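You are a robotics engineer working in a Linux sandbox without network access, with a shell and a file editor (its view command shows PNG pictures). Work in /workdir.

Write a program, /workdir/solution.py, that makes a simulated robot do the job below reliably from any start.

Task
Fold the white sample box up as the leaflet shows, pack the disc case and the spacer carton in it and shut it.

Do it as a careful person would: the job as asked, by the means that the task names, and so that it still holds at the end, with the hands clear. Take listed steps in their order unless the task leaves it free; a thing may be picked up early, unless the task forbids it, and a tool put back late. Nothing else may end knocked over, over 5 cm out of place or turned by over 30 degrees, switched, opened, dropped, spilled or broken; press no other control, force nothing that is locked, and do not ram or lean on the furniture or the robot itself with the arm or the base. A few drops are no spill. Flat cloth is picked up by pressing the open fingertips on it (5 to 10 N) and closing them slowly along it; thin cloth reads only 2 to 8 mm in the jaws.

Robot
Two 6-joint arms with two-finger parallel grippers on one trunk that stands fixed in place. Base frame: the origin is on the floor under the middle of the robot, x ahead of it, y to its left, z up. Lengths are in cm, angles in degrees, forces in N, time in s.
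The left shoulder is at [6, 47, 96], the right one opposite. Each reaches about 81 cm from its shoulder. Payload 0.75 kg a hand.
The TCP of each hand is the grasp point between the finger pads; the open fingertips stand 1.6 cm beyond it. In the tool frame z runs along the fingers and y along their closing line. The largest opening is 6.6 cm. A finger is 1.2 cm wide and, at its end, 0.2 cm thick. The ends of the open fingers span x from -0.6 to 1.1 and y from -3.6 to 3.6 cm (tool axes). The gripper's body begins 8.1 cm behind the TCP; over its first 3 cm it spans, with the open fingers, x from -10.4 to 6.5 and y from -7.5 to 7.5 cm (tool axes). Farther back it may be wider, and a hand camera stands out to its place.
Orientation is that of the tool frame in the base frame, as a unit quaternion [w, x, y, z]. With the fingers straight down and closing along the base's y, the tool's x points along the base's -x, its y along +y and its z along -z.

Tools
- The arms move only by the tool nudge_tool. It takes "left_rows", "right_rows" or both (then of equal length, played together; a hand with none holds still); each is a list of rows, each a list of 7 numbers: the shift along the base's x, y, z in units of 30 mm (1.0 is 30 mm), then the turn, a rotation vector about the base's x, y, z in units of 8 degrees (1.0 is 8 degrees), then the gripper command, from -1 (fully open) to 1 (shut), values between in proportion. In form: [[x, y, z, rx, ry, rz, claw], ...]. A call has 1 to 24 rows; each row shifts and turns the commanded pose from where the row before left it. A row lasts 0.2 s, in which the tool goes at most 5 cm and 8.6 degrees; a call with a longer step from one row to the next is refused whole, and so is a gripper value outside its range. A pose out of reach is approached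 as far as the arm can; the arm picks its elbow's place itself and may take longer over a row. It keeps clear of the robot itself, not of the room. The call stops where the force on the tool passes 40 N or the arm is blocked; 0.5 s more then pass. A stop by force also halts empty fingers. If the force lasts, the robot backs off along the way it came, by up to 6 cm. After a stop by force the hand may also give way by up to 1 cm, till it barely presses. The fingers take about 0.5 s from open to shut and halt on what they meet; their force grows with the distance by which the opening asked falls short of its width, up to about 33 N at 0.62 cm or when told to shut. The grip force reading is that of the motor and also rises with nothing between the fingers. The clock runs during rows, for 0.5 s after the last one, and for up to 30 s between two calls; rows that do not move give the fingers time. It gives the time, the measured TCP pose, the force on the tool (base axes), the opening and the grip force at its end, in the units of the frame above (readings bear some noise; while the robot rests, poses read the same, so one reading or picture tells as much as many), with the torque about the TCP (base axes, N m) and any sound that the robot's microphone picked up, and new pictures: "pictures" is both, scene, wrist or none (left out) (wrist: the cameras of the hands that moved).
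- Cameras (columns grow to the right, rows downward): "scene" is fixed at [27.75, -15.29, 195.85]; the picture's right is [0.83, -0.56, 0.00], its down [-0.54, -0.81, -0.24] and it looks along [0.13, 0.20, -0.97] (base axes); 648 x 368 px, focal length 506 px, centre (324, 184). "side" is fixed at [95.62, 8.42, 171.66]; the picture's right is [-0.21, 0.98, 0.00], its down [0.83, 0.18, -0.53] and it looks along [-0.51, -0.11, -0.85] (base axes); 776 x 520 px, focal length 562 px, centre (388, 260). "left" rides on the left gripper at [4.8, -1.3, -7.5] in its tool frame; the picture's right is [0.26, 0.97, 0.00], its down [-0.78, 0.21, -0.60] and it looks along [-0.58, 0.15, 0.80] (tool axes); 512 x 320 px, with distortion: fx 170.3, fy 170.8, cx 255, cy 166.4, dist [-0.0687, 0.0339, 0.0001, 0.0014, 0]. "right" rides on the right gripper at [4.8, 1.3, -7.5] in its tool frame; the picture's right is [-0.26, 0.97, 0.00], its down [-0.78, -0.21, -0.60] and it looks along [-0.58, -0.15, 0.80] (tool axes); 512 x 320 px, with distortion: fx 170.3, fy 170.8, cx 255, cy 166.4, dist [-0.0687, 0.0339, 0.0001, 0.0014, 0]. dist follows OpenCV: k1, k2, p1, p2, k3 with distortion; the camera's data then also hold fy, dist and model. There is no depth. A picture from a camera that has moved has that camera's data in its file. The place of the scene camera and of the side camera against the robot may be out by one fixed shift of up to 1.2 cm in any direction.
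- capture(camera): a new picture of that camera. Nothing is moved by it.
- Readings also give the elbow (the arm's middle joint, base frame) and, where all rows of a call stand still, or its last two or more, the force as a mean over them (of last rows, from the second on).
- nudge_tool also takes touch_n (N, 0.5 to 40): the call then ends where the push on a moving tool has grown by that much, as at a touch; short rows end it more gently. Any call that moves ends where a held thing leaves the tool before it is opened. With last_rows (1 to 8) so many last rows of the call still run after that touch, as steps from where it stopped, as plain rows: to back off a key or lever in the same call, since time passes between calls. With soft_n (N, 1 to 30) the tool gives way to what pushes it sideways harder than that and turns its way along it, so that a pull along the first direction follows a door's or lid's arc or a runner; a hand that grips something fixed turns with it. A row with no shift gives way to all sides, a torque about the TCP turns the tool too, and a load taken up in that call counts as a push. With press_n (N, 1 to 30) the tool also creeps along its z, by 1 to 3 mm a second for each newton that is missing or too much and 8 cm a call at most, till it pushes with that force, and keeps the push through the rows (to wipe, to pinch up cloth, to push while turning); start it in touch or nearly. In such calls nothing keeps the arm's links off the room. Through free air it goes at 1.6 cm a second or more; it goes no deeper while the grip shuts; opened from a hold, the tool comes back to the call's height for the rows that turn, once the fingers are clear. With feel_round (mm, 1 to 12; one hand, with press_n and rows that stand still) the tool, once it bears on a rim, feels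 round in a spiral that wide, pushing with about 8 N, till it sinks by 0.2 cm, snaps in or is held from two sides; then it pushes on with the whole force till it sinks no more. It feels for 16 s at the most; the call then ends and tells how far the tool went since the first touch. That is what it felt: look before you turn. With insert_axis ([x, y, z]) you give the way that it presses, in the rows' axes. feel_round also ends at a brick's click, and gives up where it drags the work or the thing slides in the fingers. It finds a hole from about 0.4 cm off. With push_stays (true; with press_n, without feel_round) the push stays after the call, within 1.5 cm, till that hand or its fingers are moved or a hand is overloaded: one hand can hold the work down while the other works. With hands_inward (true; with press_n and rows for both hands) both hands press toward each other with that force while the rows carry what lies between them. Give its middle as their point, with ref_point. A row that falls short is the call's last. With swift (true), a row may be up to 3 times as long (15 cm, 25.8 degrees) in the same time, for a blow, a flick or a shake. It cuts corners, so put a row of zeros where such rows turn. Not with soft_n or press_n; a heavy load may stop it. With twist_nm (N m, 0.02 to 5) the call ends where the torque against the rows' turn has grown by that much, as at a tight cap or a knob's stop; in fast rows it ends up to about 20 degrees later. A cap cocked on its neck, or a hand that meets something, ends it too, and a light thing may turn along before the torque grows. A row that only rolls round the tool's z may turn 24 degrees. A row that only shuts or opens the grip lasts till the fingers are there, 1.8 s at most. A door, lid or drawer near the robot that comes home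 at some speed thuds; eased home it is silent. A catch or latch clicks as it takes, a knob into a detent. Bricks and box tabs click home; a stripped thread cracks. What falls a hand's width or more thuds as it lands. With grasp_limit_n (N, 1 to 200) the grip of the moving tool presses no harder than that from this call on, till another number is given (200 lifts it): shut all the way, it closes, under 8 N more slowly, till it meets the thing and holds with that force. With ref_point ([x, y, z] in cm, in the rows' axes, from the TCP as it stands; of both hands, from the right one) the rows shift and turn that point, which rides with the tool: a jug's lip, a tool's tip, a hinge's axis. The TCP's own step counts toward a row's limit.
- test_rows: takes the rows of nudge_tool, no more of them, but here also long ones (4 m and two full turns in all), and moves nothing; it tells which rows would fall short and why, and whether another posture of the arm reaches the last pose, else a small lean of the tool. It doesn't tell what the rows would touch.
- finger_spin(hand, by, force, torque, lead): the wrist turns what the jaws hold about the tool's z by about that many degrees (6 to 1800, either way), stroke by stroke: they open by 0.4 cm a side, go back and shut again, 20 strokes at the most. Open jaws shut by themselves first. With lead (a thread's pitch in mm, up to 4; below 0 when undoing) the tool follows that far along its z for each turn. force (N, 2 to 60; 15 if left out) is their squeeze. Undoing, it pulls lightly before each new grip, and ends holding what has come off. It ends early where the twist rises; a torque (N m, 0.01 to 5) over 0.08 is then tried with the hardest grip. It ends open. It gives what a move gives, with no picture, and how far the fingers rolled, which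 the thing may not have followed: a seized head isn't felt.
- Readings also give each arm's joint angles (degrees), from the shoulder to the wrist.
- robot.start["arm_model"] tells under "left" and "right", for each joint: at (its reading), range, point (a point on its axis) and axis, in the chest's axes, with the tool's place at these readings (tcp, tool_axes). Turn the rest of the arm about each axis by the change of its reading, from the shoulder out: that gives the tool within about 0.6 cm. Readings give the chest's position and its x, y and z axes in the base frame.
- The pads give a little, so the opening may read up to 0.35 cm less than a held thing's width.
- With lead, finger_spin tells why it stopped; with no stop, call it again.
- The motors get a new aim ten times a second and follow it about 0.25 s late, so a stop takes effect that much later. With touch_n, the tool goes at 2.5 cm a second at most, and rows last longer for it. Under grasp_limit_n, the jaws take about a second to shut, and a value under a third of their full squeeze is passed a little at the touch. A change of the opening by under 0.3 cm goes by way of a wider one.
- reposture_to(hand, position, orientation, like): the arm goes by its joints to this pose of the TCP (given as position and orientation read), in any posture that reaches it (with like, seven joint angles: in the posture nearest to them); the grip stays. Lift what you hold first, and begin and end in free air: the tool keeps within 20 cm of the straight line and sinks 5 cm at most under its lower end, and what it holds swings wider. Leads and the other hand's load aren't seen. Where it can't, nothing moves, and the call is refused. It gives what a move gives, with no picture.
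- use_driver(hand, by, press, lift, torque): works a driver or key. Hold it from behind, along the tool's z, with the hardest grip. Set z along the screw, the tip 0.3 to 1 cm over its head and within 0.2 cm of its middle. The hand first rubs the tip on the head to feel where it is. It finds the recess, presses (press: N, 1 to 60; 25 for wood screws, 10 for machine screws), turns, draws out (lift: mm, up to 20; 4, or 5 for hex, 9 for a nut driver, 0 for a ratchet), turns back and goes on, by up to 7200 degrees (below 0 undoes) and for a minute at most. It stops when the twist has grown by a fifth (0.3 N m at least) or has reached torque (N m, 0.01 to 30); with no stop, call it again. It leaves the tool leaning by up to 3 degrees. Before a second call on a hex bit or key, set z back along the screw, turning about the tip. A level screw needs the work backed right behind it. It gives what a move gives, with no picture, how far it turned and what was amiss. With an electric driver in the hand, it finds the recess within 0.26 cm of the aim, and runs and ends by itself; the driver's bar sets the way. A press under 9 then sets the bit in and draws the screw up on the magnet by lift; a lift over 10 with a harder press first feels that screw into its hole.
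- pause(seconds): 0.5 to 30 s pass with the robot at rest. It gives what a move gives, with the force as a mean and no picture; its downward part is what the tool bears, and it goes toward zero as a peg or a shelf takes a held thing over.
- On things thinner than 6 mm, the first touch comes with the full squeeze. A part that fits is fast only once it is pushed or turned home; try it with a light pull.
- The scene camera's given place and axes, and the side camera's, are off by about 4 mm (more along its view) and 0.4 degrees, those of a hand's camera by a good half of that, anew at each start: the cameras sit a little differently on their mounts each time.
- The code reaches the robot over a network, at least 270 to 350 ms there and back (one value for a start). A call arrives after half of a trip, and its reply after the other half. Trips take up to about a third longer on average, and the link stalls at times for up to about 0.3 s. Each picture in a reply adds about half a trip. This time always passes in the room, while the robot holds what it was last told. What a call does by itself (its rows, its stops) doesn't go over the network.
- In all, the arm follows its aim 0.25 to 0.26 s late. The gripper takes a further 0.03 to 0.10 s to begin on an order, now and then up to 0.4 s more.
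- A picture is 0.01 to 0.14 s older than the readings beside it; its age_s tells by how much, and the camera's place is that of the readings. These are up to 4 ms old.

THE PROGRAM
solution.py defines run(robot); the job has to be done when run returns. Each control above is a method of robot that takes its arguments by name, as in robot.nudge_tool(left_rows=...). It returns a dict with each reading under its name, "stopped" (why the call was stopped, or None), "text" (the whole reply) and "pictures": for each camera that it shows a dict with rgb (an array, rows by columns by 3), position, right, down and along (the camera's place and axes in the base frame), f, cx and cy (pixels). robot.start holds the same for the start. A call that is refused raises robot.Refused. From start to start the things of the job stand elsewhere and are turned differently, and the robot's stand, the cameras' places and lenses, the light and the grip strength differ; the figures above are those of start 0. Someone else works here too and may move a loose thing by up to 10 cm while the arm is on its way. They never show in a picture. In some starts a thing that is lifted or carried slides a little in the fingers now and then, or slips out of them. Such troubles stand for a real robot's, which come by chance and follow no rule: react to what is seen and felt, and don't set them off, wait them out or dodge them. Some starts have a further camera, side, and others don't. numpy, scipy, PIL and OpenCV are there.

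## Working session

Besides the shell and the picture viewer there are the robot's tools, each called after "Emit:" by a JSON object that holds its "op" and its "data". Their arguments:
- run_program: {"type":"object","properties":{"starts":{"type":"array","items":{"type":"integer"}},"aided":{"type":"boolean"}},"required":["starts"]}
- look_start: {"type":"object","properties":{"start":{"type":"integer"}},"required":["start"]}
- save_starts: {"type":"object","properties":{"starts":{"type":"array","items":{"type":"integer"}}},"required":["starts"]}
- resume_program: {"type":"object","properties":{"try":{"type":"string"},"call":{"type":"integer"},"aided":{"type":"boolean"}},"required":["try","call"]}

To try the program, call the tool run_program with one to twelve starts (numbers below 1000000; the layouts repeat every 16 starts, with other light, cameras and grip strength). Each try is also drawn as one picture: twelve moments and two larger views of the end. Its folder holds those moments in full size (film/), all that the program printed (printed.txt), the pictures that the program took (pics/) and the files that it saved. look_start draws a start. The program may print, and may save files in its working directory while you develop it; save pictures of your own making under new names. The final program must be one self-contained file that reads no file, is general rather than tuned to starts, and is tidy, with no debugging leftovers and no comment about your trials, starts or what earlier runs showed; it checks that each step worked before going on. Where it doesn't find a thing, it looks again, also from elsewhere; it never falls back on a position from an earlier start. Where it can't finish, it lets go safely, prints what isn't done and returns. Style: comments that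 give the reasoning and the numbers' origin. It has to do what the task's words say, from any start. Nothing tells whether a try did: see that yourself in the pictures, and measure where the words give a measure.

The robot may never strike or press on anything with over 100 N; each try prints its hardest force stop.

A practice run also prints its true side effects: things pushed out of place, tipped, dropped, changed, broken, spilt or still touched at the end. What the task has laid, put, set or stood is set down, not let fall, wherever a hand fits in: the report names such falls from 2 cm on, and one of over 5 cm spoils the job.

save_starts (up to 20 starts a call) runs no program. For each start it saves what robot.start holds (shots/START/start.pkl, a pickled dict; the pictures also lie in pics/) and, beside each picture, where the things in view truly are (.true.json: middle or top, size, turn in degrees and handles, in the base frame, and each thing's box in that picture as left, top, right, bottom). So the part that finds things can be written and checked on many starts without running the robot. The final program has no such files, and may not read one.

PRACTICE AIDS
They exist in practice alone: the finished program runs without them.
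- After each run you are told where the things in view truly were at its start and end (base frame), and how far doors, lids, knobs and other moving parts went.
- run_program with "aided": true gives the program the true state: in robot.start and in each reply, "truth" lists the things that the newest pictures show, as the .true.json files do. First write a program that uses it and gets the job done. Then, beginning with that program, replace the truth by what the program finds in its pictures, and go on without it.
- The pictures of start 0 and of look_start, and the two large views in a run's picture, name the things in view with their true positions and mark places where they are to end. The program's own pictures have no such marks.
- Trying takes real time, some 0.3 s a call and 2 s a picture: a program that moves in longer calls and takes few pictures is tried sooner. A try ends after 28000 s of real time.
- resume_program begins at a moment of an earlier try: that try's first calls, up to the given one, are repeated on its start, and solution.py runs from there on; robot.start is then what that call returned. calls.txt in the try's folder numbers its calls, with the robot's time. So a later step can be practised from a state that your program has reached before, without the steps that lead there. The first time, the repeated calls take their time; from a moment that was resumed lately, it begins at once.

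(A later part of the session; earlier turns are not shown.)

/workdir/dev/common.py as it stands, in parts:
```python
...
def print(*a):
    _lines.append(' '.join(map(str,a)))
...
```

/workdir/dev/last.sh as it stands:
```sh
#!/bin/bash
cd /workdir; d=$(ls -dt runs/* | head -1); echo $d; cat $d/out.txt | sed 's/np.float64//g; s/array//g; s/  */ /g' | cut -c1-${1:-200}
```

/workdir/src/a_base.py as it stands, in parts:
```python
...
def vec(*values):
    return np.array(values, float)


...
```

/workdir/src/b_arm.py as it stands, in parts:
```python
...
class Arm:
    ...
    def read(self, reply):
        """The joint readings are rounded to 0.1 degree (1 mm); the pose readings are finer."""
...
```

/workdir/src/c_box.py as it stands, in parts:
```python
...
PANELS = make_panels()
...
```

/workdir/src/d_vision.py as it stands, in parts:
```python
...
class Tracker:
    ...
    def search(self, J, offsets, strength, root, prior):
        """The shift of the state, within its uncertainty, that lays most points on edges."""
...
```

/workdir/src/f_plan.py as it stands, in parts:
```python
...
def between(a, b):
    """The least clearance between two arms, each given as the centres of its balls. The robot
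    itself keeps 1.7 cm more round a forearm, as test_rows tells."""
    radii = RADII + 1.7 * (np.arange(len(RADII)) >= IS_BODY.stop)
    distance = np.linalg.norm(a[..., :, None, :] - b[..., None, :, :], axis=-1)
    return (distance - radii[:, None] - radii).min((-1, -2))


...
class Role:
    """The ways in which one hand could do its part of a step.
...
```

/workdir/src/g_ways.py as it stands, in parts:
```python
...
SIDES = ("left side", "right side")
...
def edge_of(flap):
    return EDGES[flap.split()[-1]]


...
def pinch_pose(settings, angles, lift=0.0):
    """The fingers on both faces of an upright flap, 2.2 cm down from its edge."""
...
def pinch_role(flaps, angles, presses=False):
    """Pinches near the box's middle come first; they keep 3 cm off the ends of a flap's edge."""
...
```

```bash
cd /workdir; sed -n 1,306p src/g_ways.py
```

```text
# ---------------------------------------------------------------- the hands' poses at the box

SIDES = ("left side", "right side")
EARS = tuple(f"{side} {end} ear" for end in ("back", "front") for side in ("left", "right"))
LID_FLAPS = ("tuck", "left wing", "right wing")
FRONT, LID = ("front", "top", "inner"), ("back", "lid")
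HOVER = 7.0
LID_UP = 82     # how far the back wall and the lid are raised before packing
LID_LOW = 26    # the angle to which the lid's weight then draws them back
HELD = 85       # a side is held at this angle while its ear is folded: past 92 the ear scrapes the blank
# For each kind of flap: its depth, where along its hinge it has that depth, and how far inside
# the hinge the planted fingertip stands (for the inner wall: on the narrow top of the wall).
EDGES = {"side": (5.11, np.arange(-7, 7.1, 1.75), 1.05), "inner": (4.94, (0,), 0.4),
         "wing": (4.32, np.arange(20.5, 28.6, 2), 1.2), "tuck": (4.31, np.arange(-6, 6.1, 2), 1.2)}


def edge_of(flap):
    return EDGES[flap.split()[-1]]


def straddle(flap, settings, inset, tilt, gap, lift=0.0):
    """The pose with one fingertip planted inset inside a flap's hinge, and the other one a gap
    away toward the flap, raised by the angle tilt."""
    along, lean, flip = settings
    _, hinge, out, _ = PANELS[flap]
    axis = cross(out, EZ)
    planted = hinge * (1 - np.abs(axis)) + along * np.abs(axis) - inset * out + (CARD / 2 + lift) * EZ
    R = rot(axis, tilt) @ rot(out, lean) @ frame(-EZ, flip * out)
    corner = 0.48 * R[:, 0] * -np.sign(R[2, 0]) if lean else 0      # a leaning tip stands on its corner
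    return planted + flip * R[:, 1] * gap / 2 - corner, R, gap


def straddle_role(flap, angles):
    _, spots, inset = edge_of(flap)
    stations = (inset, 0, OPEN, HOVER), (inset, 0, OPEN), (inset, 20, 6), (inset, 40, 5), (5.5, 0, OPEN), (5.5, 42, 4), (4, 42, 3)
    return Role([(0.1 * abs(along - np.mean(spots)) + 0.025 * lean ** 2, s, [straddle(flap, s, *at) for at in stations])
                 for along in spots for lean in (0, -8, 8, -15, 15) for flip in (1, -1) for s in [(along, lean, flip)]], angles)


def pinch_pose(settings, angles, lift=0.0):
    """The fingers on both faces of an upright flap, 2.2 cm down from its edge."""
    flap, along, lean, flip = settings
    (depth, _, _), (_, hinge, out, _), (M, t) = edge_of(flap), PANELS[flap], fold(angles)[flap]
    axis = np.abs(cross(out, EZ))
    p = M @ (hinge * (1 - axis) + along * axis + (depth - 2.2) * out) + t
    return p + lift * EZ, M @ rot(EZ, lean) @ frame(-out, flip * EZ)


def pinch_role(flaps, angles, presses=False):
    """Pinches near the box's middle come first; they keep 3 cm off the ends of a flap's edge."""
    ways = []
    for flap in flaps:
        middle = np.mean(edge_of(flap)[1])
        for along in middle + (vec(-2.5, 0, 2.5) if "wing" in flap else vec(-5, -2.5, 0, 2.5, 5)):
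            for s in [(flap, along, lean, flip) for lean in (0, -15, 15, -30, 30, -42, 42) for flip in (1, -1)]:
                poses = [(*pinch_pose(s, angles, lift), 3) for lift in (5, 0)]
                ways.append((abs(s[2]) / 20 + np.linalg.norm(poses[1][0]) / 8, s, poses))
    return Role(ways, angles, presses=presses)


def hold_role(spots, gap, angles, swept=(), height=0.0):
    """Both fingertips pressed on the blank, or on what lies on it, at one of the spots (x, y, cost)."""
    ways = []
    for x, y, cost in spots:
        for yaw in range(0, 360, 30):
            for lean in (0, -18, 18, -33, 33):
                R = rot(EZ, yaw) @ rot(EY, lean) @ DOWN
                p = vec(x, y, CARD + height + 0.48 * abs(R[2, 0]))
                fingers = hand_balls(p, R, gap)[:len(FINGERS)]
                if (cdist(fingers, standing(angles)).min(1, initial=9) > FINGERS[:, 3] + 0.5).all():
                    ways.append((cost + abs(lean) / 30, (p, R, gap), [(p + HOVER * EZ, R, gap), (p, R, gap)]))
    return Role(ways, angles, presses=True, swept=swept)


def against(point, normal, R, top):
    """The pose in which the shut fingers, tips near point, just touch a panel through that point
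    from the side that its normal points to. The panel ends at the height top."""
    corners = np.array([(x, y, 0) for x in (-0.48, 0.48) for y in (-0.24, 0.24)]) @ R.T
    flanks = np.array([(x, y, -1) for x in (-0.35, 0.22) for y in (-0.39, 0.39)]) @ R.T
    rims = corners + flanks * ((top - point[2] - corners[:, 2]) / flanks[:, 2]).clip(0)[:, None]
    return point - normal * (np.vstack([corners, rims]) @ normal).min(), R, 0.0


def ear_pose(ear, R, side, angle, lift=0.0):
    """The shut fingers on the outer face of an ear that is folded by angle."""
    M, t = fold({PANELS[ear][0]: side, ear: angle})[ear]
    _, hinge, out, _ = PANELS[ear]
    point, top = (M @ vec(np.sign(hinge[0]) * x, hinge[1] + 3.7 * out[1], 0) + t for x in (12.5, 14.07))
    p, R, gap = against(point, -M[:, 2], R, top[2])
    return p + lift * EZ, R, gap


def ear_role(ear, angles):
    ways = []
    for lean, toward in [(0, 0)] + [(lean, toward) for lean in (15, 28, 38) for toward in range(0, 360, 45)]:
        for yaw in range(0, 360, 60):
            R = rot(rot(EZ, toward) @ EX, lean) @ rot(EZ, yaw) @ DOWN
            stations = (-60, 4), (-60, 0), (0, 0), (45, 0), (90, 0), (150, 0), (70, 4)
            ways.append((lean / 12, R, [ear_pose(ear, R, HELD, *at) for at in stations]))
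    return Role(ways, angles)


def front_pose(settings, u, z, tilt, gap):
    """The outer fingertip u in front of the front wall's hinge at the height z, with the hand
    leaning outward by tilt, so that the inner fingertip is the higher one."""
    along, lean, flip = settings
    R = rot(EX, tilt) @ rot(EY, lean) @ frame(-EZ, flip * EY)
    return vec(along, -9.15 - u, z + 0.48 * abs(R[2, 0])) + flip * R[:, 1] * gap / 2, R, gap


def spoke(radius, angle, side=0.0):
    """A point (u, z) on the front wall's outer face, or side farther out, when it stands at angle."""
    c, s = np.cos(np.radians(angle)), np.sin(np.radians(angle))
    return radius * vec(c, s) + (CARD / 2 + side) * vec(s, -c) + vec(0, CARD / 2)


def front_pinch(settings, angle, lift=0.0):
    """The shut fingers on the standing inner wall, which is a handle on the front wall."""
    tilt = np.radians(0.75 * angle)
    u, z = spoke(5.78, angle, -CARD / 2) + 2.7 * vec(-np.sin(tilt), np.cos(tilt))
    return front_pose(settings, u, z + lift, -np.degrees(tilt), 0)


def front_lift(settings, angle):
    """The outer finger as a ramp under the front wall. Its face stands at 63 degrees, so up to
    that angle it carries the wall's end, and from there on the fingertip does."""
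    u, z = spoke(4.2, angle) if angle > 63 else spoke(5.9, angle) - np.interp(angle, (10, 45), (0.6, 1.7)) * vec(0.45, 0.89)
    return front_pose(settings, u, max(z, 0.35), 32, OPEN)


def front_roll(settings, angle):
    """The outer fingertip on the front wall, and the inner one on the inner wall when that has
    been rolled over by angle (180: home). The two hinges act like one between them. The front
    wall is kept short of upright at first, lest it get between sides that still lean outward."""
    front, lever = np.interp(angle, (130, 165), (84, 90)), np.interp(angle, (110, 150), (3.4, 4.0))
    c, s = np.cos(np.radians(angle)), np.sin(np.radians(angle))
    inner = spoke(5.55, front, -np.interp(angle, (140, 180), (0.35, 0.84))) + lever * vec(-s, c) + CARD / 2 * vec(c, s)
    tilt = np.interp(angle, (75, 85, 110, 130), (32, 27, 14, 0))
    u, z = spoke(inner[1] + (inner[0] - 0.5) * np.tan(np.radians(tilt)), front)
    gap = (u - inner[0]) / np.cos(np.radians(tilt))
    return front_pose(settings, u, inner[1] - gap * np.sin(np.radians(tilt)), tilt, gap)


def front_settings():
    """Only in the middle can the inner finger pass between the ears."""
    return [(abs(lean) / 8, (0, lean, flip)) for lean in (0, -10, 10, -20, 20) for flip in (1, -1)]


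def raise_role(angles):
    return Role([(cost, s, [front_pinch(s, 0, 5), front_pinch(s, 0), front_pinch(s, 20), front_pinch(s, 42)])
                 for cost, s in front_settings()], angles)


def front_role(angles):
    return Role([(cost, s, [front_pose(s, 7, HOVER, 32, OPEN), front_pose(s, 7, 0.4, 32, OPEN), front_lift(s, 45), front_lift(s, 90),
                            front_roll(s, 120), front_roll(s, 180), front_pose(s, 1, HOVER, 0, 3)]) for cost, s in front_settings()], angles)


def latch_role(angles):
    """The shut fingers on the top of the rolled wall, with their flat ends across it."""
    ways = []
    for x in (-7, -5.5, 5.5, 7):
        for lean in (0, 15, 28, 40):
            for across in (0, -15, 15, -28):
                for flip in (1, -1):
                    R = rot(EX, across) @ rot(EY, lean * np.sign(x)) @ frame(-EZ, flip * EX)
                    p = vec(x, -8.7, 5.39 + 0.24 * abs(R[2, 1]) + 0.3 * abs(R[2, 0]))
                    ways.append((lean / 25 + abs(across) / 15, (p, R), [(p + 4 * EZ, R, 0), (p, R, 0)]))
    return Role(ways, angles, np.s_[-2:-1, :], presses=True)


def lid_angles(total):
    """Lifted by its far end, the lid bends mostly at the foot of the back wall."""
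    return {"back": 0.85 * total, "lid": 0.15 * total}


def lid_sweep(angles, states):
    """Points of the lid and its flaps in these states of back wall and lid."""
    points = np.vstack([standing({**angles, "back": back, "lid": lid})[::2] for back, lid in states])
    return points[points[:, 2] > 7]


def lid_pinch(settings, total, lift=0.0):
    """The fingers on a wing of the lid when that has risen by total. The hand follows only part
    of the turn; the wing swivels between the pads."""
    wing, first, last, flip = settings
    M, t = fold({**lid_angles(total), wing: 90})[wing]
    R = rot(EX, first + (last - first) * total / LID_UP) @ frame(-EZ, flip * EX)
    return M @ vec(10.9 * PANELS[wing][2][0], 24.5, CARD / 2) + t + lift * M[:, 0] * PANELS[wing][2][0], R


def lift_role(angles):
    return Role([(abs(first) / 30 + abs(last - 25) / 20, s, [(*lid_pinch(s, *at), 3) for at in ((0, 5), (0, 0), (40, 0), (45, 4), (LID_UP, 0))])
                 for wing in LID_FLAPS[1:] for first in (0, -15, 15) for last in (15, 25, 35) for flip in (1, -1)
                 for s in [(wing, first, last, flip)]], angles)


def lid_touch(settings, back, lid, along, off=0.0):
    """The shut fingertips on the lid's outer face, so far along from its hinge, or so far off it."""
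    x, R = settings
    M, t = fold({"back": back, "lid": lid})["lid"]
    return M @ vec(x, 14.27 + along, -off - np.abs(M[:, 2] @ R) @ (0.48, 0.24, 0)) + t, R, 0.0


def lid_push(settings, total, off=0.0, lift=0.0):
    """The shut fingers behind the lid when that has turned by total, or so far off and above.

    While the lid overhangs, their flank pushes its end. Then their tips slide down to 6 cm from
    its hinge, which brings the back wall upright before the wings enter, and out again."""
    if total >= 88:
        return lid_touch(settings, min(total, 90), max(total - 90, 0), np.interp(total, (90, 104, 114, 128, 143), (14, 9, 6.2, 6.2, 9.5)))
    (x, R), (M, t) = settings, fold({"back": total})["lid"]
    end = M @ vec(x, 31.6, 0) + t
    return against(end - 3 * EZ, EY, R, end[2])[0] + vec(0, off, lift), R, 0.0


def shut_role(angles, bent):
    """A lid whose hinge has been bent before is pushed at its foot, for which the hand has to lean more."""
    ways = []
    for x in (0, -4):
        for lean in (38, 45) if bent else (22, 32):
            for side in (0, -15):
                for yaw in (0, 90, 180, 270):
                    s = x, rot(EX, -lean) @ rot(EY, side) @ rot(EZ, -yaw) @ DOWN
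                    poses = [lid_push(s, *at) for at in ((LID_LOW, 2, 8), (LID_LOW, 2), (60,), (90,), (130,), (150,), (175,))]
                    poses[4:4] = [lid_touch(s, 52, 48, 2)] * bent
                    ways.append((abs(x) / 8 + abs(side) / 15 + bent * lean / 20, s, poses))
    return Role(ways, angles, np.s_[:, -1:])


def view_role():
    """The hand's camera looks at the box from beside it, from higher up than the lid can stand."""
    ways = []
    for around in range(-210, 31, 30):
        for z in (20, 24):
            for yaw in (0, -25, 25):
                pose = vec(0, 8, z) + 18 * rot(EZ, around) @ EX, rot(EZ, around + 180 + yaw) @ DOWN
                ways.append((2 * abs(np.sin(np.radians(around))) + z / 8 + abs(yaw) / 25, pose, [(*pose, OPEN)]))
    return Role(ways, {})


def steady_role(angles):
    """The shut fingers on top of the front wall, with the gripper outside the lid's sweep."""
    ways = []
    for x in (0, -4, 4):
        for lean in (15, 25, 35):
            for side in (0, -15):
                for yaw in (90, 270):
                    R = rot(EX, lean) @ rot(EY, side) @ rot(EZ, yaw) @ DOWN
                    p = vec(x, -8.9, 5.39 + np.abs(R[2, :2]) @ (0.48, 0.24)) + 0.3 * np.sign(R[1, 0]) * R[:, 0] * [1, 1, 0]
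                    ways.append((abs(x) / 8 + abs(side) / 15 + lean / 40, (p, R, 0.0), [(p + HOVER * EZ, R, 0), (p, R, 0)]))
    return Role(ways, angles, presses=True, swept=lid_sweep(angles, [(90, lid) for lid in range(-30, 60, 8)]))


def grasp_pose(settings, lift=0.0):
    """The fingers across a block that lies along x, so far off its middle toward the hand. The hand
    leans about the closing line and rolls only a little, since both pads have to reach down the
    block's sides."""
    (lean, off, roll), spin = settings
    R = rot(EZ, spin) @ rot(EX, roll) @ DOWN @ rot(EY, lean)
    return rot(EZ, spin) @ vec(off * np.sign(lean), 0, 0.75 + np.abs(R[2, :2]) @ (0.48, 1.2) + lift), R


def grasp_role(grips, angles, spot=np.zeros(3), lift=4.0, hands=HANDS):
    return Role([(abs(grip[0]) / 15 + grip[1] / 2 + abs(grip[2]) / 6, s,
                  [(spot + p, R, OPEN) for p, R in (grasp_pose(s, lift), grasp_pose(s))])
                 for grip in grips for spin in (0, 180) for s in [(grip, spin)]], angles, hands=hands)


def rake_role(size, out):
    """The shut fingers pressed behind the face of a block that looks toward out, and drawn back by
    4.5 cm. If they reach only its top, the block follows about half of that."""
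    ways = []
    for lean, toward in [(0, 0)] + [(lean, toward) for lean in (25, 38, 46) for toward in range(0, 360, 15)]:
        for yaw in (90, 270):
            R = rot(EZ, toward) @ rot(EX, lean) @ rot(EZ, yaw) @ DOWN
            edge = (out / 2 + EZ) * size
            for cost, p in ((0, against(edge - 0.5 * EZ, out, R, size[2])[0]), (5, edge - 0.9 * out + 0.48 * abs(R[2, 0]) * EZ)):
                ways.append((cost + lean / 20, (p, R, out), [(p + shift, R, 0.0) for shift in (3 * EZ, 0, -4.5 * out)]))
    return Role(ways, {})


def make_roles():
    """For each step, what it asks of one hand or of two."""
    angles, roles = dict.fromkeys(SIDES, 90), {}
    for side in SIDES:
        roles[side] = [straddle_role(side, {**angles, side: 0})]
    for ear in EARS:
        roles[ear] = [ear_role(ear, angles), pinch_role([PANELS[ear][0]], angles, True)]
        angles[ear] = 85
    roles["inner"] = [straddle_role("inner", angles)]
    on_floor = hold_role([(x, y, abs(y - 3.5)) for x in (-2, 0, 2) for y in (2.5, 4, 5.5)], 2.0, angles)
    roles["raise"] = [raise_role(angles), on_floor]
    roles["front"] = [front_role(angles), on_floor, latch_role(angles)]
    angles.update(front=90, top=90, inner=90)
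    for flap in LID_FLAPS:
        roles[flap] = [straddle_role(flap, angles)]
        angles[flap] = 95
    swept = lid_sweep(angles, [lid_angles(total).values() for total in (40, 60, LID_UP)])
    roles["back"] = [lift_role(angles), hold_role([(x, y, abs(y + 2) / 3) for x in (-3, 0, 3) for y in (-4, -2, 0)], 2.0, angles, swept)]
    roles["back, packed"] = [roles["back"][0], hold_role([(x, -3, 0) for x in (-3, 0, 3)], 2.0, angles, swept, 2.2)]
    roles["lid"] = [shut_role(angles, False), steady_role(angles)]
    roles["lid, bent"] = [shut_role(angles, True), roles["lid"][1]]
    roles["view"] = [view_role()]
    return roles
```

```bash
cd /workdir; cat > dev/hist.py <<'E'
import sys,re,glob
run=sys.argv[1]; keys=sys.argv[2].split(',')
for f in sorted(glob.glob('/workdir/runs/%s_*/out.txt'%run)):
    out=[]; cur=None; last={}
    def close():
        if cur and last: out.append((cur,tuple(last.get(k,'-') for k in keys)))
    first=True
    for l in open(f):
        if l.startswith('===='):
            cur=''.join(w[0] for w in l.split()[2:]) if len(l.split())>3 else l.split()[2]; first=True; continue
        m={k:re.search(r' %s=(-?\d+)'%k,l) for k in keys}
        if first and any(m.values()):
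            out.append((cur,'/'.join(m[k][1] if m[k] else '-' for k in keys))); first=False
    s=[];p=None
    for c,v in out:
        if v!=p: s.append('%s:%s'%(c,v)); p=v
    print(f.split('/')[-2][-3:],' '.join(s))
E
python3 dev/hist.py 086 LBE,RBE; grep -h "measured .* back ear guess 91" runs/086_*/out.txt | awk '{printf "%s%s %s/%s  ", substr($3,1,1),"", $9, $11}'; echo; for f in runs/086_*; do grep -B1 "heard: click" $f/out.txt | grep -E "pressed" | grep -oE "pressed [0-9.]+|F \[[^]]*\]" | tr '\n' ' '; grep -A1 "heard: click" $f/out.txt | grep -oE " top=[0-9]+" | tr '\n' ' '; echo; done
```

```text
153 ls:-15/- rs:-42/- lbe:156/-43 rbe:89/156 lfe:89/90 raise:89/89 front:88/89 back:88/88
154 ls:-10/- rs:-36/- lbe:-35/-44 rbe:88/-44 lfe:88/87 raise:88/86 lw:87/86 dc:88/87 lid:90/90
155 rs:-/-8 ls:-/-38 lbe:155/-38 rbe:89/161 lfe:78/92 inner:78/76 rw:78/77 dc:87/87 lid:90/90
156 ls:-17/- rs:-43/- lbe:157/-43 rbe:89/155 lfe:89/88 back:88/88 dc:89/88 sc:85/88 lid:90/90
157 ls:-17/- rs:-43/- lbe:157/-42 rbe:90/160 lfe:90/92 rfe:89/79 back:88/79 dc:89/88 lid:90/90
158 ls:-14/- rs:-41/- lbe:154/-37 rbe:88/-37 lfe:88/90 rfe:88/81 raise:87/81 dc:88/88 sc:87/88 lid:90/90
159 ls:-1/- rs:-44/1 lbe:-44/-40 rbe:90/154 lfe:90/88 raise:89/87 dc:89/88 lid:90/90
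160 rs:-/-15 ls:-/-43 lbe:158/-43 rbe:90/159 lfe:90/91 rfe:90/79 raise:89/79 dc:89/88 sc:86/88 lid:90/90
161 ls:-1/- rs:-40/- lbe:-40/-42 rbe:89/-42 rbe:88/-42 lfe:88/83 front:86/83 lw:85/83 rw:85/82 dc:89/83 lid:90/90
162 ls:-13/- rs:-42/- lbe:-42/-44 rbe:90/152 lfe:90/87 front:88/87 tuck:88/86 lw:87/86 dc:89/87 sc:84/87 lid:90/90
163 ls:-13/- rs:-41/- lbe:-41/-43 rbe:89/158 lfe:89/90 raise:88/89 dc:89/89 lid:90/90
164 ls:-4/- rs:-42/- lbe:-42/-39 rbe:87/153 lfe:87/89 lw:86/89 rw:86/88 dc:87/89
l 88.4+-0.6/89.3;  r 89.5+-0.6/89.8;  l 87.7+-0.5/88.5;  r 86.8+-0.5/86.8;  l 87.6+-0.6/88.7;  r 91.4+-0.5/91.8;  l 82.0+-2.1/78.3;  l 88.5+-0.5/89.3;  r 88.1+-0.5/88.5;  l 89.2+-0.8/89.6;  r 91.8+-0.6/92.2;  l 90.0+-1.3/88.5;  l 88.1+-0.9/87.9;  r 90.0+-1.2/90.0;  l 90.1+-0.4/89.8;  r 87.7+-0.5/87.7;  l 89.9+-0.7/90.2;  r 90.4+-1.3/90.8;  l 88.8+-0.9/88.6;  r 84.0+-0.5/83.4;  l 90.0+-0.5/90.1;  r 86.9+-0.5/87.1;  l 89.2+-0.4/89.0;  r 89.9+-0.5/89.7;  l 85.3+-1.9/87.3;  r 88.9+-1.1/89.5;  
pressed 30.0 F [ 5. -3. 28.]  top=89 
pressed 27.0 F [-2. -4. 36.]  top=90 
pressed 30.0 F [ 1. -1. 31.]  top=82 
pressed 30.0 F [ 3. -3. 34.]  top=87 
pressed 30.0 F [ 1. -2. 28.]  top=81 
pressed 30.0 F [ 2. -1. 29.]  top=83 
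pressed 30.0 F [ 3. -3. 35.]  top=91 
pressed 27.0 F [-0. -7. 35.]  top=89 
pressed 30.0 F [-2. -1. 37.]  top=92 
pressed 27.0 F [-5.  2. 32.]  top=94 
pressed 27.0 F [-3. -3. 35.]  top=87 
pressed 27.0 F [  1. -11.  30.]  top=85 
```

```bash
cd /workdir; for f in runs/086_*; do echo -n "${f: -3} "; awk '/^==== .* front ear/{p=1;next} /^====/{p=0} p&&/chose/' $f/out.txt | grep -oE "\('(left|right) side'[^)]*\)+[^)]*\)" | sed 's/np.float64//' | tr '\n' ' '; echo; done; sed -n 1,110p src/f_plan.py
```

```text
153 ('left side', (5.0), -15, -1) ('right side', (5.0), 30, 1) 
154 ('left side', (5.0), -15, -1) ('right side', (5.0), 15, 1) 
155 ('left side', (5.0), -30, -1) ('right side', (5.0), 42, 1) 
156 ('left side', (5.0), 0, -1) ('right side', (5.0), 0, 1) 
157 ('left side', (5.0), -30, -1) ('right side', (5.0), 42, 1) 
158 ('left side', (5.0), -15, -1) ('right side', (5.0), 30, 1) 
159 ('left side', (5.0), -15, -1) ('right side', (5.0), 15, 1) 
160 ('left side', (5.0), -15, -1) ('right side', (5.0), 30, 1) 
161 ('left side', (5.0), -30, 1) ('right side', (5.0), 15, 1) 
162 ('left side', (5.0), -15, -1) ('right side', (5.0), 15, 1) 
163 ('left side', (5.0), 0, -1) ('right side', (5.0), 15, 1) 
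164 ('left side', (5.0), -30, 1) ('right side', (5.0), 30, 1) 

# ---------------------------------------------------------------- planning

def between(a, b):
    """The least clearance between two arms, each given as the centres of its balls. The robot
    itself keeps 1.7 cm more round a forearm, as test_rows tells."""
    radii = RADII + 1.7 * (np.arange(len(RADII)) >= IS_BODY.stop)
    distance = np.linalg.norm(a[..., :, None, :] - b[..., None, :, :], axis=-1)
    return (distance - radii[:, None] - radii).min((-1, -2))


class Solid:
    """A convex obstacle, as the planes (normal, offset) that bound it in its own frame."""

    def __init__(self, planes, centre=np.zeros(3), axes=np.eye(3)):
        planes = np.array(planes, float)
        planes /= np.linalg.norm(planes[:, :3], axis=1)[:, None]
        self.normals = planes[:, :3] @ axes.T
        self.offsets = planes[:, 3] + self.normals @ centre

    @classmethod
    def block(cls, size, centre, axes=np.eye(3)):
        return cls([(*(s * e), half) for e, half in zip(np.eye(3), vec(*size) / 2) for s in (1, -1)], centre, axes)

    def distance(self, points):
        return (points @ self.normals.T - self.offsets).max(-1)


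# The robot's own platform, which carries the arms, and the column under it.
TRUNK = {"platform": Solid.block((60, 140, 8), vec(-10, 0, 88)), "column": Solid.block((22, 22, 84), vec(0, 0, 42))}


class Role:
    """The ways in which one hand could do its part of a step.

    Each way is a cost, its settings, and the poses (place, axes, opening) that it passes in the
    box frame. Ways on which the gripper would meet the table or a standing panel are dropped.
    beside tells for a helping hand which poses of the other hand and of its own may coincide. A
    hand that presses down, on the flat blank or at its last pose, needs the table under it. At
    that pose the arm also keeps off the points in swept, through which the other hand takes the lid.
    """

    def __init__(self, ways, angles, beside=np.s_[::2, -1:], hands=HANDS, presses=False, swept=()):
        self.beside, self.hands, self.swept = beside, hands, swept
        p, R, gap = (np.array([[pose[i] for pose in poses] for _, _, poses in ways]) for i in range(3))
        balls, walls = hand_balls(p, R, gap), standing(angles)[::2]
        body, radii = balls[:, :, IS_BODY], RADII[IS_BODY]
        keep = np.flatnonzero((body[..., 2] - radii).min((1, 2)) > 0.6)
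        keep = [i for i in keep if not len(walls) or (cdist(body[i].reshape(-1, 3), walls).min(1)
                                                      .reshape(-1, len(radii)) > radii + 0.3).all()]
        self.p, self.R, self.balls = p[keep], R[keep], balls[keep]
        self.pressed = self.p[..., 2] < 0.5
        self.pressed[:, -1] |= presses
        self.cost = np.array([ways[i][0] for i in keep], float)
        self.settings = [ways[i][1] for i in keep]


class Planner(Rig):
    """Chooses hands and postures, and takes the hands there without meeting anything."""

    def __init__(self, robot):
        super().__init__(robot)
        self.solids = dict(TRUNK)
        self.table = None       # the part of its top that has been seen, as a Solid

    def clearance(self, balls, radii=RADII, ignore=()):
        return np.min([(solid.distance(balls) - radii).min(-1) for name, solid in self.solids.items() if name not in ignore], 0)

    def options(self, hand, role, box, least, ignore):
        """The ways that this hand can take with the box at that place: index, cost and balls."""
        arm, (B, c) = self.arms[hand], box
        q, elbow, reach = arm.ik(role.p @ B.T + c, B @ role.R)
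        q = q - arm.error
        # The aim of a pressing shoulder leads by 0.05 radians; a straight wrist is singular.
        low, high = np.maximum(arm.limits[:, 0] + 0.12, [-9, -9, -9, -9, 0.3, -9]), arm.limits[:, 1] - [0.12, 0.05, 0.12, 0.12, 0.12, 0.12]
        # What is to spare, in cm.
        spare = np.minimum(reach - 0.7, (np.minimum(q - low, high - q) * [12, 24, 12, 12, 12, 12]).min(-1)).min(-1)
        index = np.flatnonzero((hand in role.hands) & (spare > least) & (np.abs(np.diff(q, axis=1)).max((1, 2), initial=0) < 2))
        balls = arm_balls(role.balls[index] @ B.T + c, elbow[index])
        spare = np.minimum(spare[index], self.clearance(balls, ignore=ignore).min(-1, initial=99) - 0.8)
        over = -self.table.distance(balls[:, :, [0, 3]]).min(-1)
        spare = np.minimum(spare, np.where(role.pressed[index], over, 99).min(-1, initial=99))
        if len(role.swept) and len(index):
            rest = balls[:, -1, IS_BODY.start:]
            apart = cdist(rest.reshape(-1, 3), role.swept @ B.T + c).min(1).reshape(rest.shape[:2])
            spare = np.minimum(spare, (apart - RADII[IS_BODY.start:]).min(1) - 1)
        cost = role.cost[index] + 3 * np.exp(-spare / 2) + 0.2 * np.abs(q[index, :, 3]).mean(1)
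        order = [i for i in np.argsort(cost) if spare[i] > least]
        return index[order], cost[order], balls[order]

    def plan(self, roles, box=None, least=0.0, ignore=()):
        """The cheapest (hand, settings) for each role, or None. One hand takes the first role. The
        other one takes the rest, and keeps still at each one's last pose while the first works."""
        box, found = box or self.tracker.box(), []
        for worker, helper in (HANDS, HANDS[::-1]):
            index, cost, balls = self.options(worker, roles[0], box, least, ignore)
            helps = [self.options(helper, role, box, least, ignore) for role in roles[1:] if len(index)]
            for i in range(min(len(index), 12 if helps else 1) if all(len(h[0]) for h in helps) else 0):
                total, chosen = cost[i], [(worker, roles[0].settings[index[i]])]
                for role, (index2, cost2, balls2) in zip(roles[1:], helps):
                    apart = between(balls[i, role.beside[0], None], balls2[:60, None, role.beside[1]]).min((1, 2))
                    costs = np.where(apart > 1.5, cost2[:60] + 3 * np.exp(1 - apart / 2), np.inf)
                    total += costs.min()
                    chosen.append((helper, role.settings[index2[costs.argmin()]]))
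                if total < np.inf:
                    found.append((total, chosen))
        return min(found, key=lambda f: f[0])[1] if found else None

    def world(self, p=None, R=None, opening=None, load=None):
        """A waypoint given in the box frame, in the base frame."""
```

```bash
cd /workdir; python3 - <<'E'
exec(open('/tmp/ed1.py').read())
between('g_ways.py','def pinch_role(flaps','def hold_role','''def pinch_role(flaps, angles, presses=False):
    """Pinches near the box's middle come first. The tips keep 3 cm off the ends of a flap, and on
    a side so do the leaning fingers where they cross its edge, lest they push an ear open."""
    ways = []
    for flap in flaps:
        middle, far = np.mean(edge_of(flap)[1]), 5.4 if flap in SIDES else 9
        for lean in (0, -15, 15, -30, 30, -42, 42):
            slant = 2.2 * np.tan(np.radians(lean)) * PANELS[flap][2][0]
            for off in vec(-2.5, 0, 2.5) if "wing" in flap else vec(-5, -2.5, 0, 2.5, 5):
                for s in [(flap, middle + np.clip(off + slant, -far, far) - slant, lean, flip) for flip in (1, -1)]:
                    poses = [(*pinch_pose(s, angles, lift), 3) for lift in (5, 0)]
                    ways.append((abs(lean) / 20 + np.linalg.norm(poses[1][0]) / 8, s, poses))
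    return Role(ways, angles, presses=presses)


''')
E
cat /tmp/ed1.py; grep -n "def pinch_role" -A16 src/g_ways.py; cat src/e_rig.py; sed -n 110,177p src/f_plan.py
```

```text
import re
def sub(f,a,b,n=1):
    p='/workdir/src/'+f; s=open(p).read(); assert s.count(a)>=1,(f,a); assert n!=1 or s.count(a)==1,(f,a,s.count(a)); open(p,'w').write(s.replace(a,b))
def between(f,a,b,new):
    p='/workdir/src/'+f; s=open(p).read(); i=s.index(a); j=s.index(b,i) if b else len(s); open(p,'w').write(s[:i]+new+s[j:])
50:def pinch_role(flaps, angles, presses=False):
51-    """Pinches near the box's middle come first. The tips keep 3 cm off the ends of a flap, and on
52-    a side so do the leaning fingers where they cross its edge, lest they push an ear open."""
53-    ways = []
54-    for flap in flaps:
55-        middle, far = np.mean(edge_of(flap)[1]), 5.4 if flap in SIDES else 9
56-        for lean in (0, -15, 15, -30, 30, -42, 42):
57-            slant = 2.2 * np.tan(np.radians(lean)) * PANELS[flap][2][0]
58-            for off in vec(-2.5, 0, 2.5) if "wing" in flap else vec(-5, -2.5, 0, 2.5, 5):
59-                for s in [(flap, middle + np.clip(off + slant, -far, far) - slant, lean, flip) for flip in (1, -1)]:
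60-                    poses = [(*pinch_pose(s, angles, lift), 3) for lift in (5, 0)]
61-                    ways.append((abs(lean) / 20 + np.linalg.norm(poses[1][0]) / 8, s, poses))
62-    return Role(ways, angles, presses=presses)
63-
64-
65-def hold_role(spots, gap, angles, swept=(), height=0.0):
66-    """Both fingertips pressed on the blank, or on what lies on it, at one of the spots (x, y, cost)."""

# ---------------------------------------------------------------- moving

class Rig:
    """Both arms, the cameras and the tracker."""

    def __init__(self, robot):
        self.robot = robot
        self.arms = {hand: Arm(hand, robot.start) for hand in HANDS}
        self.tracker = Tracker(self.arms)
        self.reply = robot.start
        self.clicks = 0

    def call(self, control, **arguments):
        self.reply = reply = getattr(self.robot, control)(**arguments)
        self.clicks += sum(line.count("click") for line in reply["text"].splitlines() if line.startswith("heard"))
        for hand, arm in self.arms.items():
            arm.read(reply)
            self.tracker.age(hand)

    def resend(self, hand):
        """Gives a hand its aim anew. Rows are relative, and a stop puts the aims of both hands
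        back to where the hands then are, which is known only to about a centimetre."""
        arm = self.arms[hand]
        p, R = arm.aim[:2]
        x, y, z, w = Rotation.from_matrix(R).as_quat().tolist()
        try:
            self.call("reposture_to", hand=hand, position=(p - R @ TIP).tolist(), orientation=[w, x, y, z],
                      like=np.insert(np.degrees(arm.q), 2, 0).tolist())
            arm.knows = "aim" if not self.reply["stopped"] else "nothing"
        except self.robot.Refused:      # too near the other arm; rows can still lead away from there
            if arm.knows == "nothing":
                arm.aim, arm.knows = arm.fk(arm.q)[:2], "roughly"

    def aims(self, hand, way, step=2.0):
        """Aims along waypoints (place, axes, opening, load); None keeps a value as it is."""
        arm, aims = self.arms[hand], []
        for point in way:
            now = (*arm.target(), arm.opening, arm.load)
            p, R, opening, load = (b if a is None else a for a, b in zip([*point] + [None] * 4, now))
            spin = rotvec(R @ now[1].T)
            n = int(max(np.linalg.norm(p - now[0]) / step, np.degrees(np.linalg.norm(spin)) / min(7, 3.5 * step))) + 1
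            for s in np.arange(1, n + 1) / n:
                q, _, spare = arm.ik(now[0] + s * (p - now[0]), turn(s * spin) @ now[1])
                q = arm.goal + (q - arm.error - arm.goal + np.pi) % (2 * np.pi) - np.pi
                if spare < 0:
                    raise Stopped("a pose is out of the %s arm's reach" % hand)
                aims.append(arm.lead_to(q, now[2] + s * (opening - now[2]), now[3] + s * (load - now[3])))
        return aims + arm.lead_to_rest()

    def play(self, hand, aims, **options):
        """Sends aims as rows. Fingers that fold a flap touch and leave it as if they had lost a
        held thing; that stop is passed over unless the hand is carrying something."""
        arm = self.arms[hand]
        while aims:
            for each in HANDS:
                if self.arms[each].knows != "aim":
                    self.resend(each)
            legs = [rows_between(*pair) for pair in zip([arm.aim] + aims, aims[:24])]
            ends = np.cumsum([len(leg) for leg in legs])
            n = np.searchsorted(ends, 24, "right")
            self.call("nudge_tool", **{hand + "_rows": sum(legs[:n], [])}, **options)
            stop = self.reply["stopped"]
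            if stop:
                for each in HANDS:
                    self.arms[each].knows = "nothing"
                if len(arm.held) or "left the tool" not in stop:
                    arm.stay()
                    raise Stopped(stop)
                row = re.search(r"row (\d+)", stop)
                n = np.clip(np.searchsorted(ends, int(row[1]) if row else 24) + 1, 1, n)
            if "out of reach" in self.reply["text"]:
                arm.knows = "nothing"
            arm.aim, aims = aims[n - 1], aims[n:]
            if len(arm.held) and not arm.grips():
                arm.stay()
                raise Stopped("the %s hand has lost what it held" % hand)

    def move(self, hand, *way, step=2.0, **options):
        self.play(hand, self.aims(hand, way, step), **options)

    def withdraw(self, hand, opening=None):
        """Opens a hand a little and takes it out of the work from wherever it has stopped. The
        lower fingertip stays in its place meanwhile, as it may stand on something."""
        arm = self.arms[hand]
        (p, R), arm.opening, arm.twist = arm.pose(), arm.gap, np.zeros(3)
        opening = min(OPEN, arm.gap + 1) if opening is None else opening
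        p = p + 0.3 * EZ + R[:, 1] * np.clip(4 * R[2, 1], -1, 1) * (opening - arm.gap) / 2
        self.move(hand, (p, R, opening, 0 * EZ), (), (p + 2 * EZ - 2 * R[:, 2],), (p + 5.5 * EZ - 2 * R[:, 2],), step=1.2)

    def settle(self, hand, p=None, R=None, within=0.13):
        """Brings a hand in free air to rest at its target."""
        arm = self.arms[hand]
        p0, R0 = arm.target()
        p, R = p0 if p is None else p, R0 if R is None else R
        if np.linalg.norm(p - p0) > 0.02 or np.linalg.norm(R - R0) > 0.002:
            self.move(hand, (p, R))
        for _ in range(3):
            if np.linalg.norm(arm.pose()[0] - p) < within:
                break
            arm.learn()
            arm.goal = arm.q.copy()
            self.move(hand, (p, R))

    def picture(self, camera):
        view = View(camera, self.robot.capture(camera=camera)["pictures"][camera])
        self.tracker.hide(view)
        return view

    def look(self, camera, guesses=None):
        view = self.picture(camera)
        if camera in HANDS and self.arms[camera].gap > OPEN - 0.05 and not self.arms[camera].load.any():
            self.tracker.find_fingers(view)
        self.tracker.scan(view, guesses or {})
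        return view

        """A waypoint given in the box frame, in the base frame."""
        B, c = self.tracker.box()
        return (None if p is None else c + B @ p, None if R is None else B @ R, opening, None if load is None else B @ load)

    def local(self, hand):
        B, c = self.tracker.box()
        p, R = self.arms[hand].pose()
        return (p - c) @ B, B.T @ R

    def go(self, hand, *way, **options):
        self.move(hand, *(self.world(*point) for point in way), **options)

    def room(self, hand, route):
        """Along a route of postures, the clearance from solids, other arm, table and box."""
        arm, other = self.arms[hand], self.arms[HANDS[hand == "left"]]
        p, R = arm.links(route + arm.error)[:2]
        balls = arm.balls(route)
        points = np.concatenate([balls, p[:, None] + arm.held @ R.transpose(0, 2, 1)], 1)
        radii = np.r_[RADII, np.zeros(len(arm.held))]
        B, c = self.tracker.box()
        walls = cdist(((points - c) @ B).reshape(-1, 3), self.walls).min(1, initial=99).reshape(points.shape[:2])
        return np.array([self.clearance(points, radii), between(balls, other.balls(other.q)) - 1.5,
                         (points[..., 2] - radii).min(1) - TABLE - 1.5, (walls - radii).min(1)])

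    def travel(self, hand, p, R, opening=None):
        """Goes to a pose by the joints. Routes by way of two more postures are tried, shortest
        first, for one that passes everything by 2.5 cm, or near its ends by as much as they do."""
        arm = self.arms[hand]
        if arm.load.any():
            self.withdraw(hand)
        goal, _, reach = arm.ik(p, R)
        if reach < 0:
            raise Stopped("a pose is out of the %s arm's reach" % hand)
        first, goal = arm.goal, goal - arm.error
        self.walls = standing(self.tracker.angles())[::2]
        ends = self.room(hand, np.array([first, goal])) - 0.4
        rng = self.tracker.rng
        lifts = [(0, 0), (0.06, 0), (0.12, 0), (0.25, 0), (0.45, 0.2), (0.7, 0.4), (0.5, 0.7), (1, 0.8)]
        detours = [np.tile(vec(0, -lift, tuck, 0, 0, 0), (2, 1)) for lift, tuck in lifts]
        detours += [size * (vec(0, -0.6, 0.3, 0, 0, 0) + vec(0.4, 0.3, 0.4, 0.3, 0.3, 0) * rng.standard_normal((2, 6)))
                    for size in np.linspace(0.2, 1.2, 250)]
        least = np.inf
        for detour in detours:
            corners = [first, first + detour[0], goal + detour[1], goal]
            route = np.vstack([np.linspace(a, b, int(np.abs(b - a).max() / 0.09) + 2)[1:]
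                               for a, b in zip(corners, corners[1:]) if np.abs(b - a).max() > 0] or [goal])
            beyond = np.maximum(arm.limits[:, 0] - route, route - arm.limits[:, 1]).max()
            wanted = np.minimum(*(ends[:, [i]] + 5 * np.abs(route - q).max(1) for i, q in enumerate((first, goal)))).clip(None, 2.5)
            lack = (wanted - self.room(hand, route)).max(1).clip(0).sum() + 50 * max(0, beyond)
            if lack < least:
                least, best = lack, route
            if not lack:
                break
        if least > 3:
            raise Failed("the %s hand finds no free way" % hand)
        self.lack = least
        # The fingers shut at once, but open only when they are well away from where they were.
        opening = arm.opening if opening is None else opening
        openings = np.where(np.arange(len(best)) < len(best) // 2, min(arm.opening, opening), opening)
        self.play(hand, [arm.lead_to(q, gap, np.zeros(3)) for q, gap in zip(best, openings)] + arm.lead_to_rest())

    def park(self, *hands):
        """High beside its own shoulder, a hand is out of the cameras' and the other hand's way."""
        for hand in hands:
            arm = self.arms[hand]
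            p = arm.shoulder + vec(21, -8 * np.sign(arm.shoulder[1]), 9)
            if np.linalg.norm(arm.pose()[0] - p) > 3:
                self.travel(hand, p, DOWN, OPEN)
```

```bash
cd /workdir; for s in 154 161; do grep -v "look#" runs/086_start$s/out.txt | grep -n -B4 -A2 "STOP" | python3 -c "
import sys,re
for l in sys.stdin:
    l=re.sub(r' ([A-Za-z]+)=-?\d+','',l.rstrip()); l=re.sub(r'np\.\w+\(([^)]*)\)|array',lambda m:m[1] or '',l); print(re.sub(' +',' ',l)[:230])"; done
```

```text
177- #398 push 1.0 gap 0.00 g23 F [ 1. -3. -1.] miss [ 0.11 -0.07 0.4 ] box 41.4 -2.1 0
178-#400 measured left back ear guess 91 seen 87.7+-0.5 true 88.5; left side guess 85 seen 83.9+-0.6 true 85.4; fit 1.01 156 box off [0.43 0.15] 0.0
179-==== #403 right back ear
180-#403 chose ('left', (([0. , 0.26, 0.97]), ([-0. , -0.97, 0.26]))) ('right', ('right side', -5.0, -30, -1))
181: #409 STOP a pose is out of the right arm's reach 0.0 gap 0.00 g23 F [ 1. -1. 0.] miss [0.1 0.02 0.05] box 41.3 -2.1 0
182-#413 measured right back ear guess -44 seen -42.9+-7.9 true -43.7; right side guess 96 seen 93.9+-0.4 true 94.1; fit 0.83 150 box off [0.21 0.07] 0.6
183-==== #419 right back ear
--
589- #1308 in hand 1.03 0.0 gap 5.34 ('disc', ([ 0.04, 0.33, -1.59]), 0, 0)
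590- #1311 set 0.0 gap 5.34 ('disc', ([0.04, 0.73, 5.81]), 0, 1)
591- #1313 located 0.99 1.0 gap 6.24 ('disc', ([ 0.07, 0.34, -1.04]), 0, 0)
592-==== #1314 spacer carton
593: #1314 STOP no hand reaches the spacer carton 0.0 gap 6.60 g0 F [-0. -0. -1.] miss [-0.16 0. 0.02] box 45.3 -1.1 0
594- #1316 seen 25 1 0.8 gap 6.60 g0 F [-1. -0. 0.] miss [-0.15 0.01 0.02] box 45.3 -1.1 0
595- #1319 seen 26 0 0.8 gap 6.60 g0 F [0. 0. 0.] miss [-0.15 0.01 0.02] box 45.3 -1.1 0
177- #403 push 1.3 gap 0.00 g19 F [ 0. 1. -0.] miss [ 0.07 -0.07 -0.02] box 40.9 -2.9 0
178-#405 measured left back ear guess 91 seen 88.8+-0.9 true 88.6; left side guess 85 seen 82.3+-0.4 true 83.4; fit 0.99 188 box off [-0.56 -0.37] -0.7
179-==== #408 right back ear
180-#408 chose ('left', (([-0., -0., 1.]), ([-0.87, 0.5 , 0. ]))) ('right', ('right side', -5.0, -30, -1))
181: #420 STOP a pose is out of the right arm's reach 0.0 gap 0.00 g19 F [ 0. 1. -0.] miss [ 0.06 -0.12 0.13] box 40.8 -3.0 0
182-#424 measured right back ear guess -35 seen -38.2+-9.3 true -42.5; right side guess 96 seen 93.1+-0.6 true 94.2; fit 0.85 114 box off [-0.49 -0.31] 0.2
183-==== #430 right back ear
184- #438 drawn 5.0 gap 0.20 g24 F [-0. -1. -2.] miss [ 0.08 0.11 -0.17] box 41.5 -4.6 1
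185-#442 measured left side guess 89 seen 88.4+-0.4 true 88.2; fit 0.89 229 box off [-0.49 -0.36] -0.4
186-#442 chose ('left', (([-0., -0., 1.]), ([-0.87, 0.5 , 0. ]))) ('right', ('right side', -5.0, -30, -1))
187: #450 STOP a pose is out of the right arm's reach 1.0 gap 6.61 g0 F [-0. -0. 0.] miss [-0.23 -0.08 -0.04] box 41.3 -4.7 0
188-#453 measured right back ear guess -42 seen -49.7+-5.7 true -42.4; right side guess 94 seen 91.8+-0.5 true 92.8; fit 0.87 112 box off [-0.51 -0.39] 0.3
189-==== #458 right back ear
--
505- #1164 in hand 0.92 0.0 gap 5.33 ('disc', ([-0.49, -0.3 , -0.84]), 0, 0)
506- #1167 set 0.0 gap 5.33 ('disc', ([-0.39, -0.2 , 5.86]), 0, 0)
507- #1169 located 0.96 0.6 gap 6.23 ('disc', ([-0.45, -0.34, -0.55]), 0, 0)
508-==== #1170 spacer carton
509: #1170 STOP no hand reaches the spacer carton 0.0 gap 6.61 g0 F [ 0. -1. 0.] miss [-0.11 -0.09 -0.04] box 42.5 -6.4 0
510- #1172 seen 23 8 0.9 gap 6.61 g0 F [ 1. -1. 0.] miss [-0.11 -0.09 -0.04] box 42.5 -6.4 0
511- #1175 seen 27 -1 0.8 gap 6.61 g0 F [-0. -1. -1.] miss [-0.11 -0.09 -0.04] box 42.5 -6.4 0
512-#1175 chose ('right', (([-18., 8., 24.]), ([-0., -0., 1.]), ([0., 1., 0.])))
513- #1177 seen 26 0 0.9 gap 6.61 g0 F [1. 0. 0.] miss [-0.12 -0.09 -0.04] box 42.5 -6.4 0
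514-==== #1181 spacer carton
515: #1181 STOP no hand reaches the spacer carton 1.0 gap 6.61 g0 F [ 0. -1. 0.] miss [-0.12 -0.09 -0.04] box 42.5 -6.4 0
516- #1182 seen 26 0 0.8 gap 6.61 g0 F [ 0. -1. 0.] miss [-0.12 -0.09 -0.04] box 42.5 -6.4 0
517- #1183 seen 26 0 0.8 gap 6.61 g0 F [ 0. -1. 0.] miss [-0.12 -0.09 -0.04] box 42.5 -6.4 0
```

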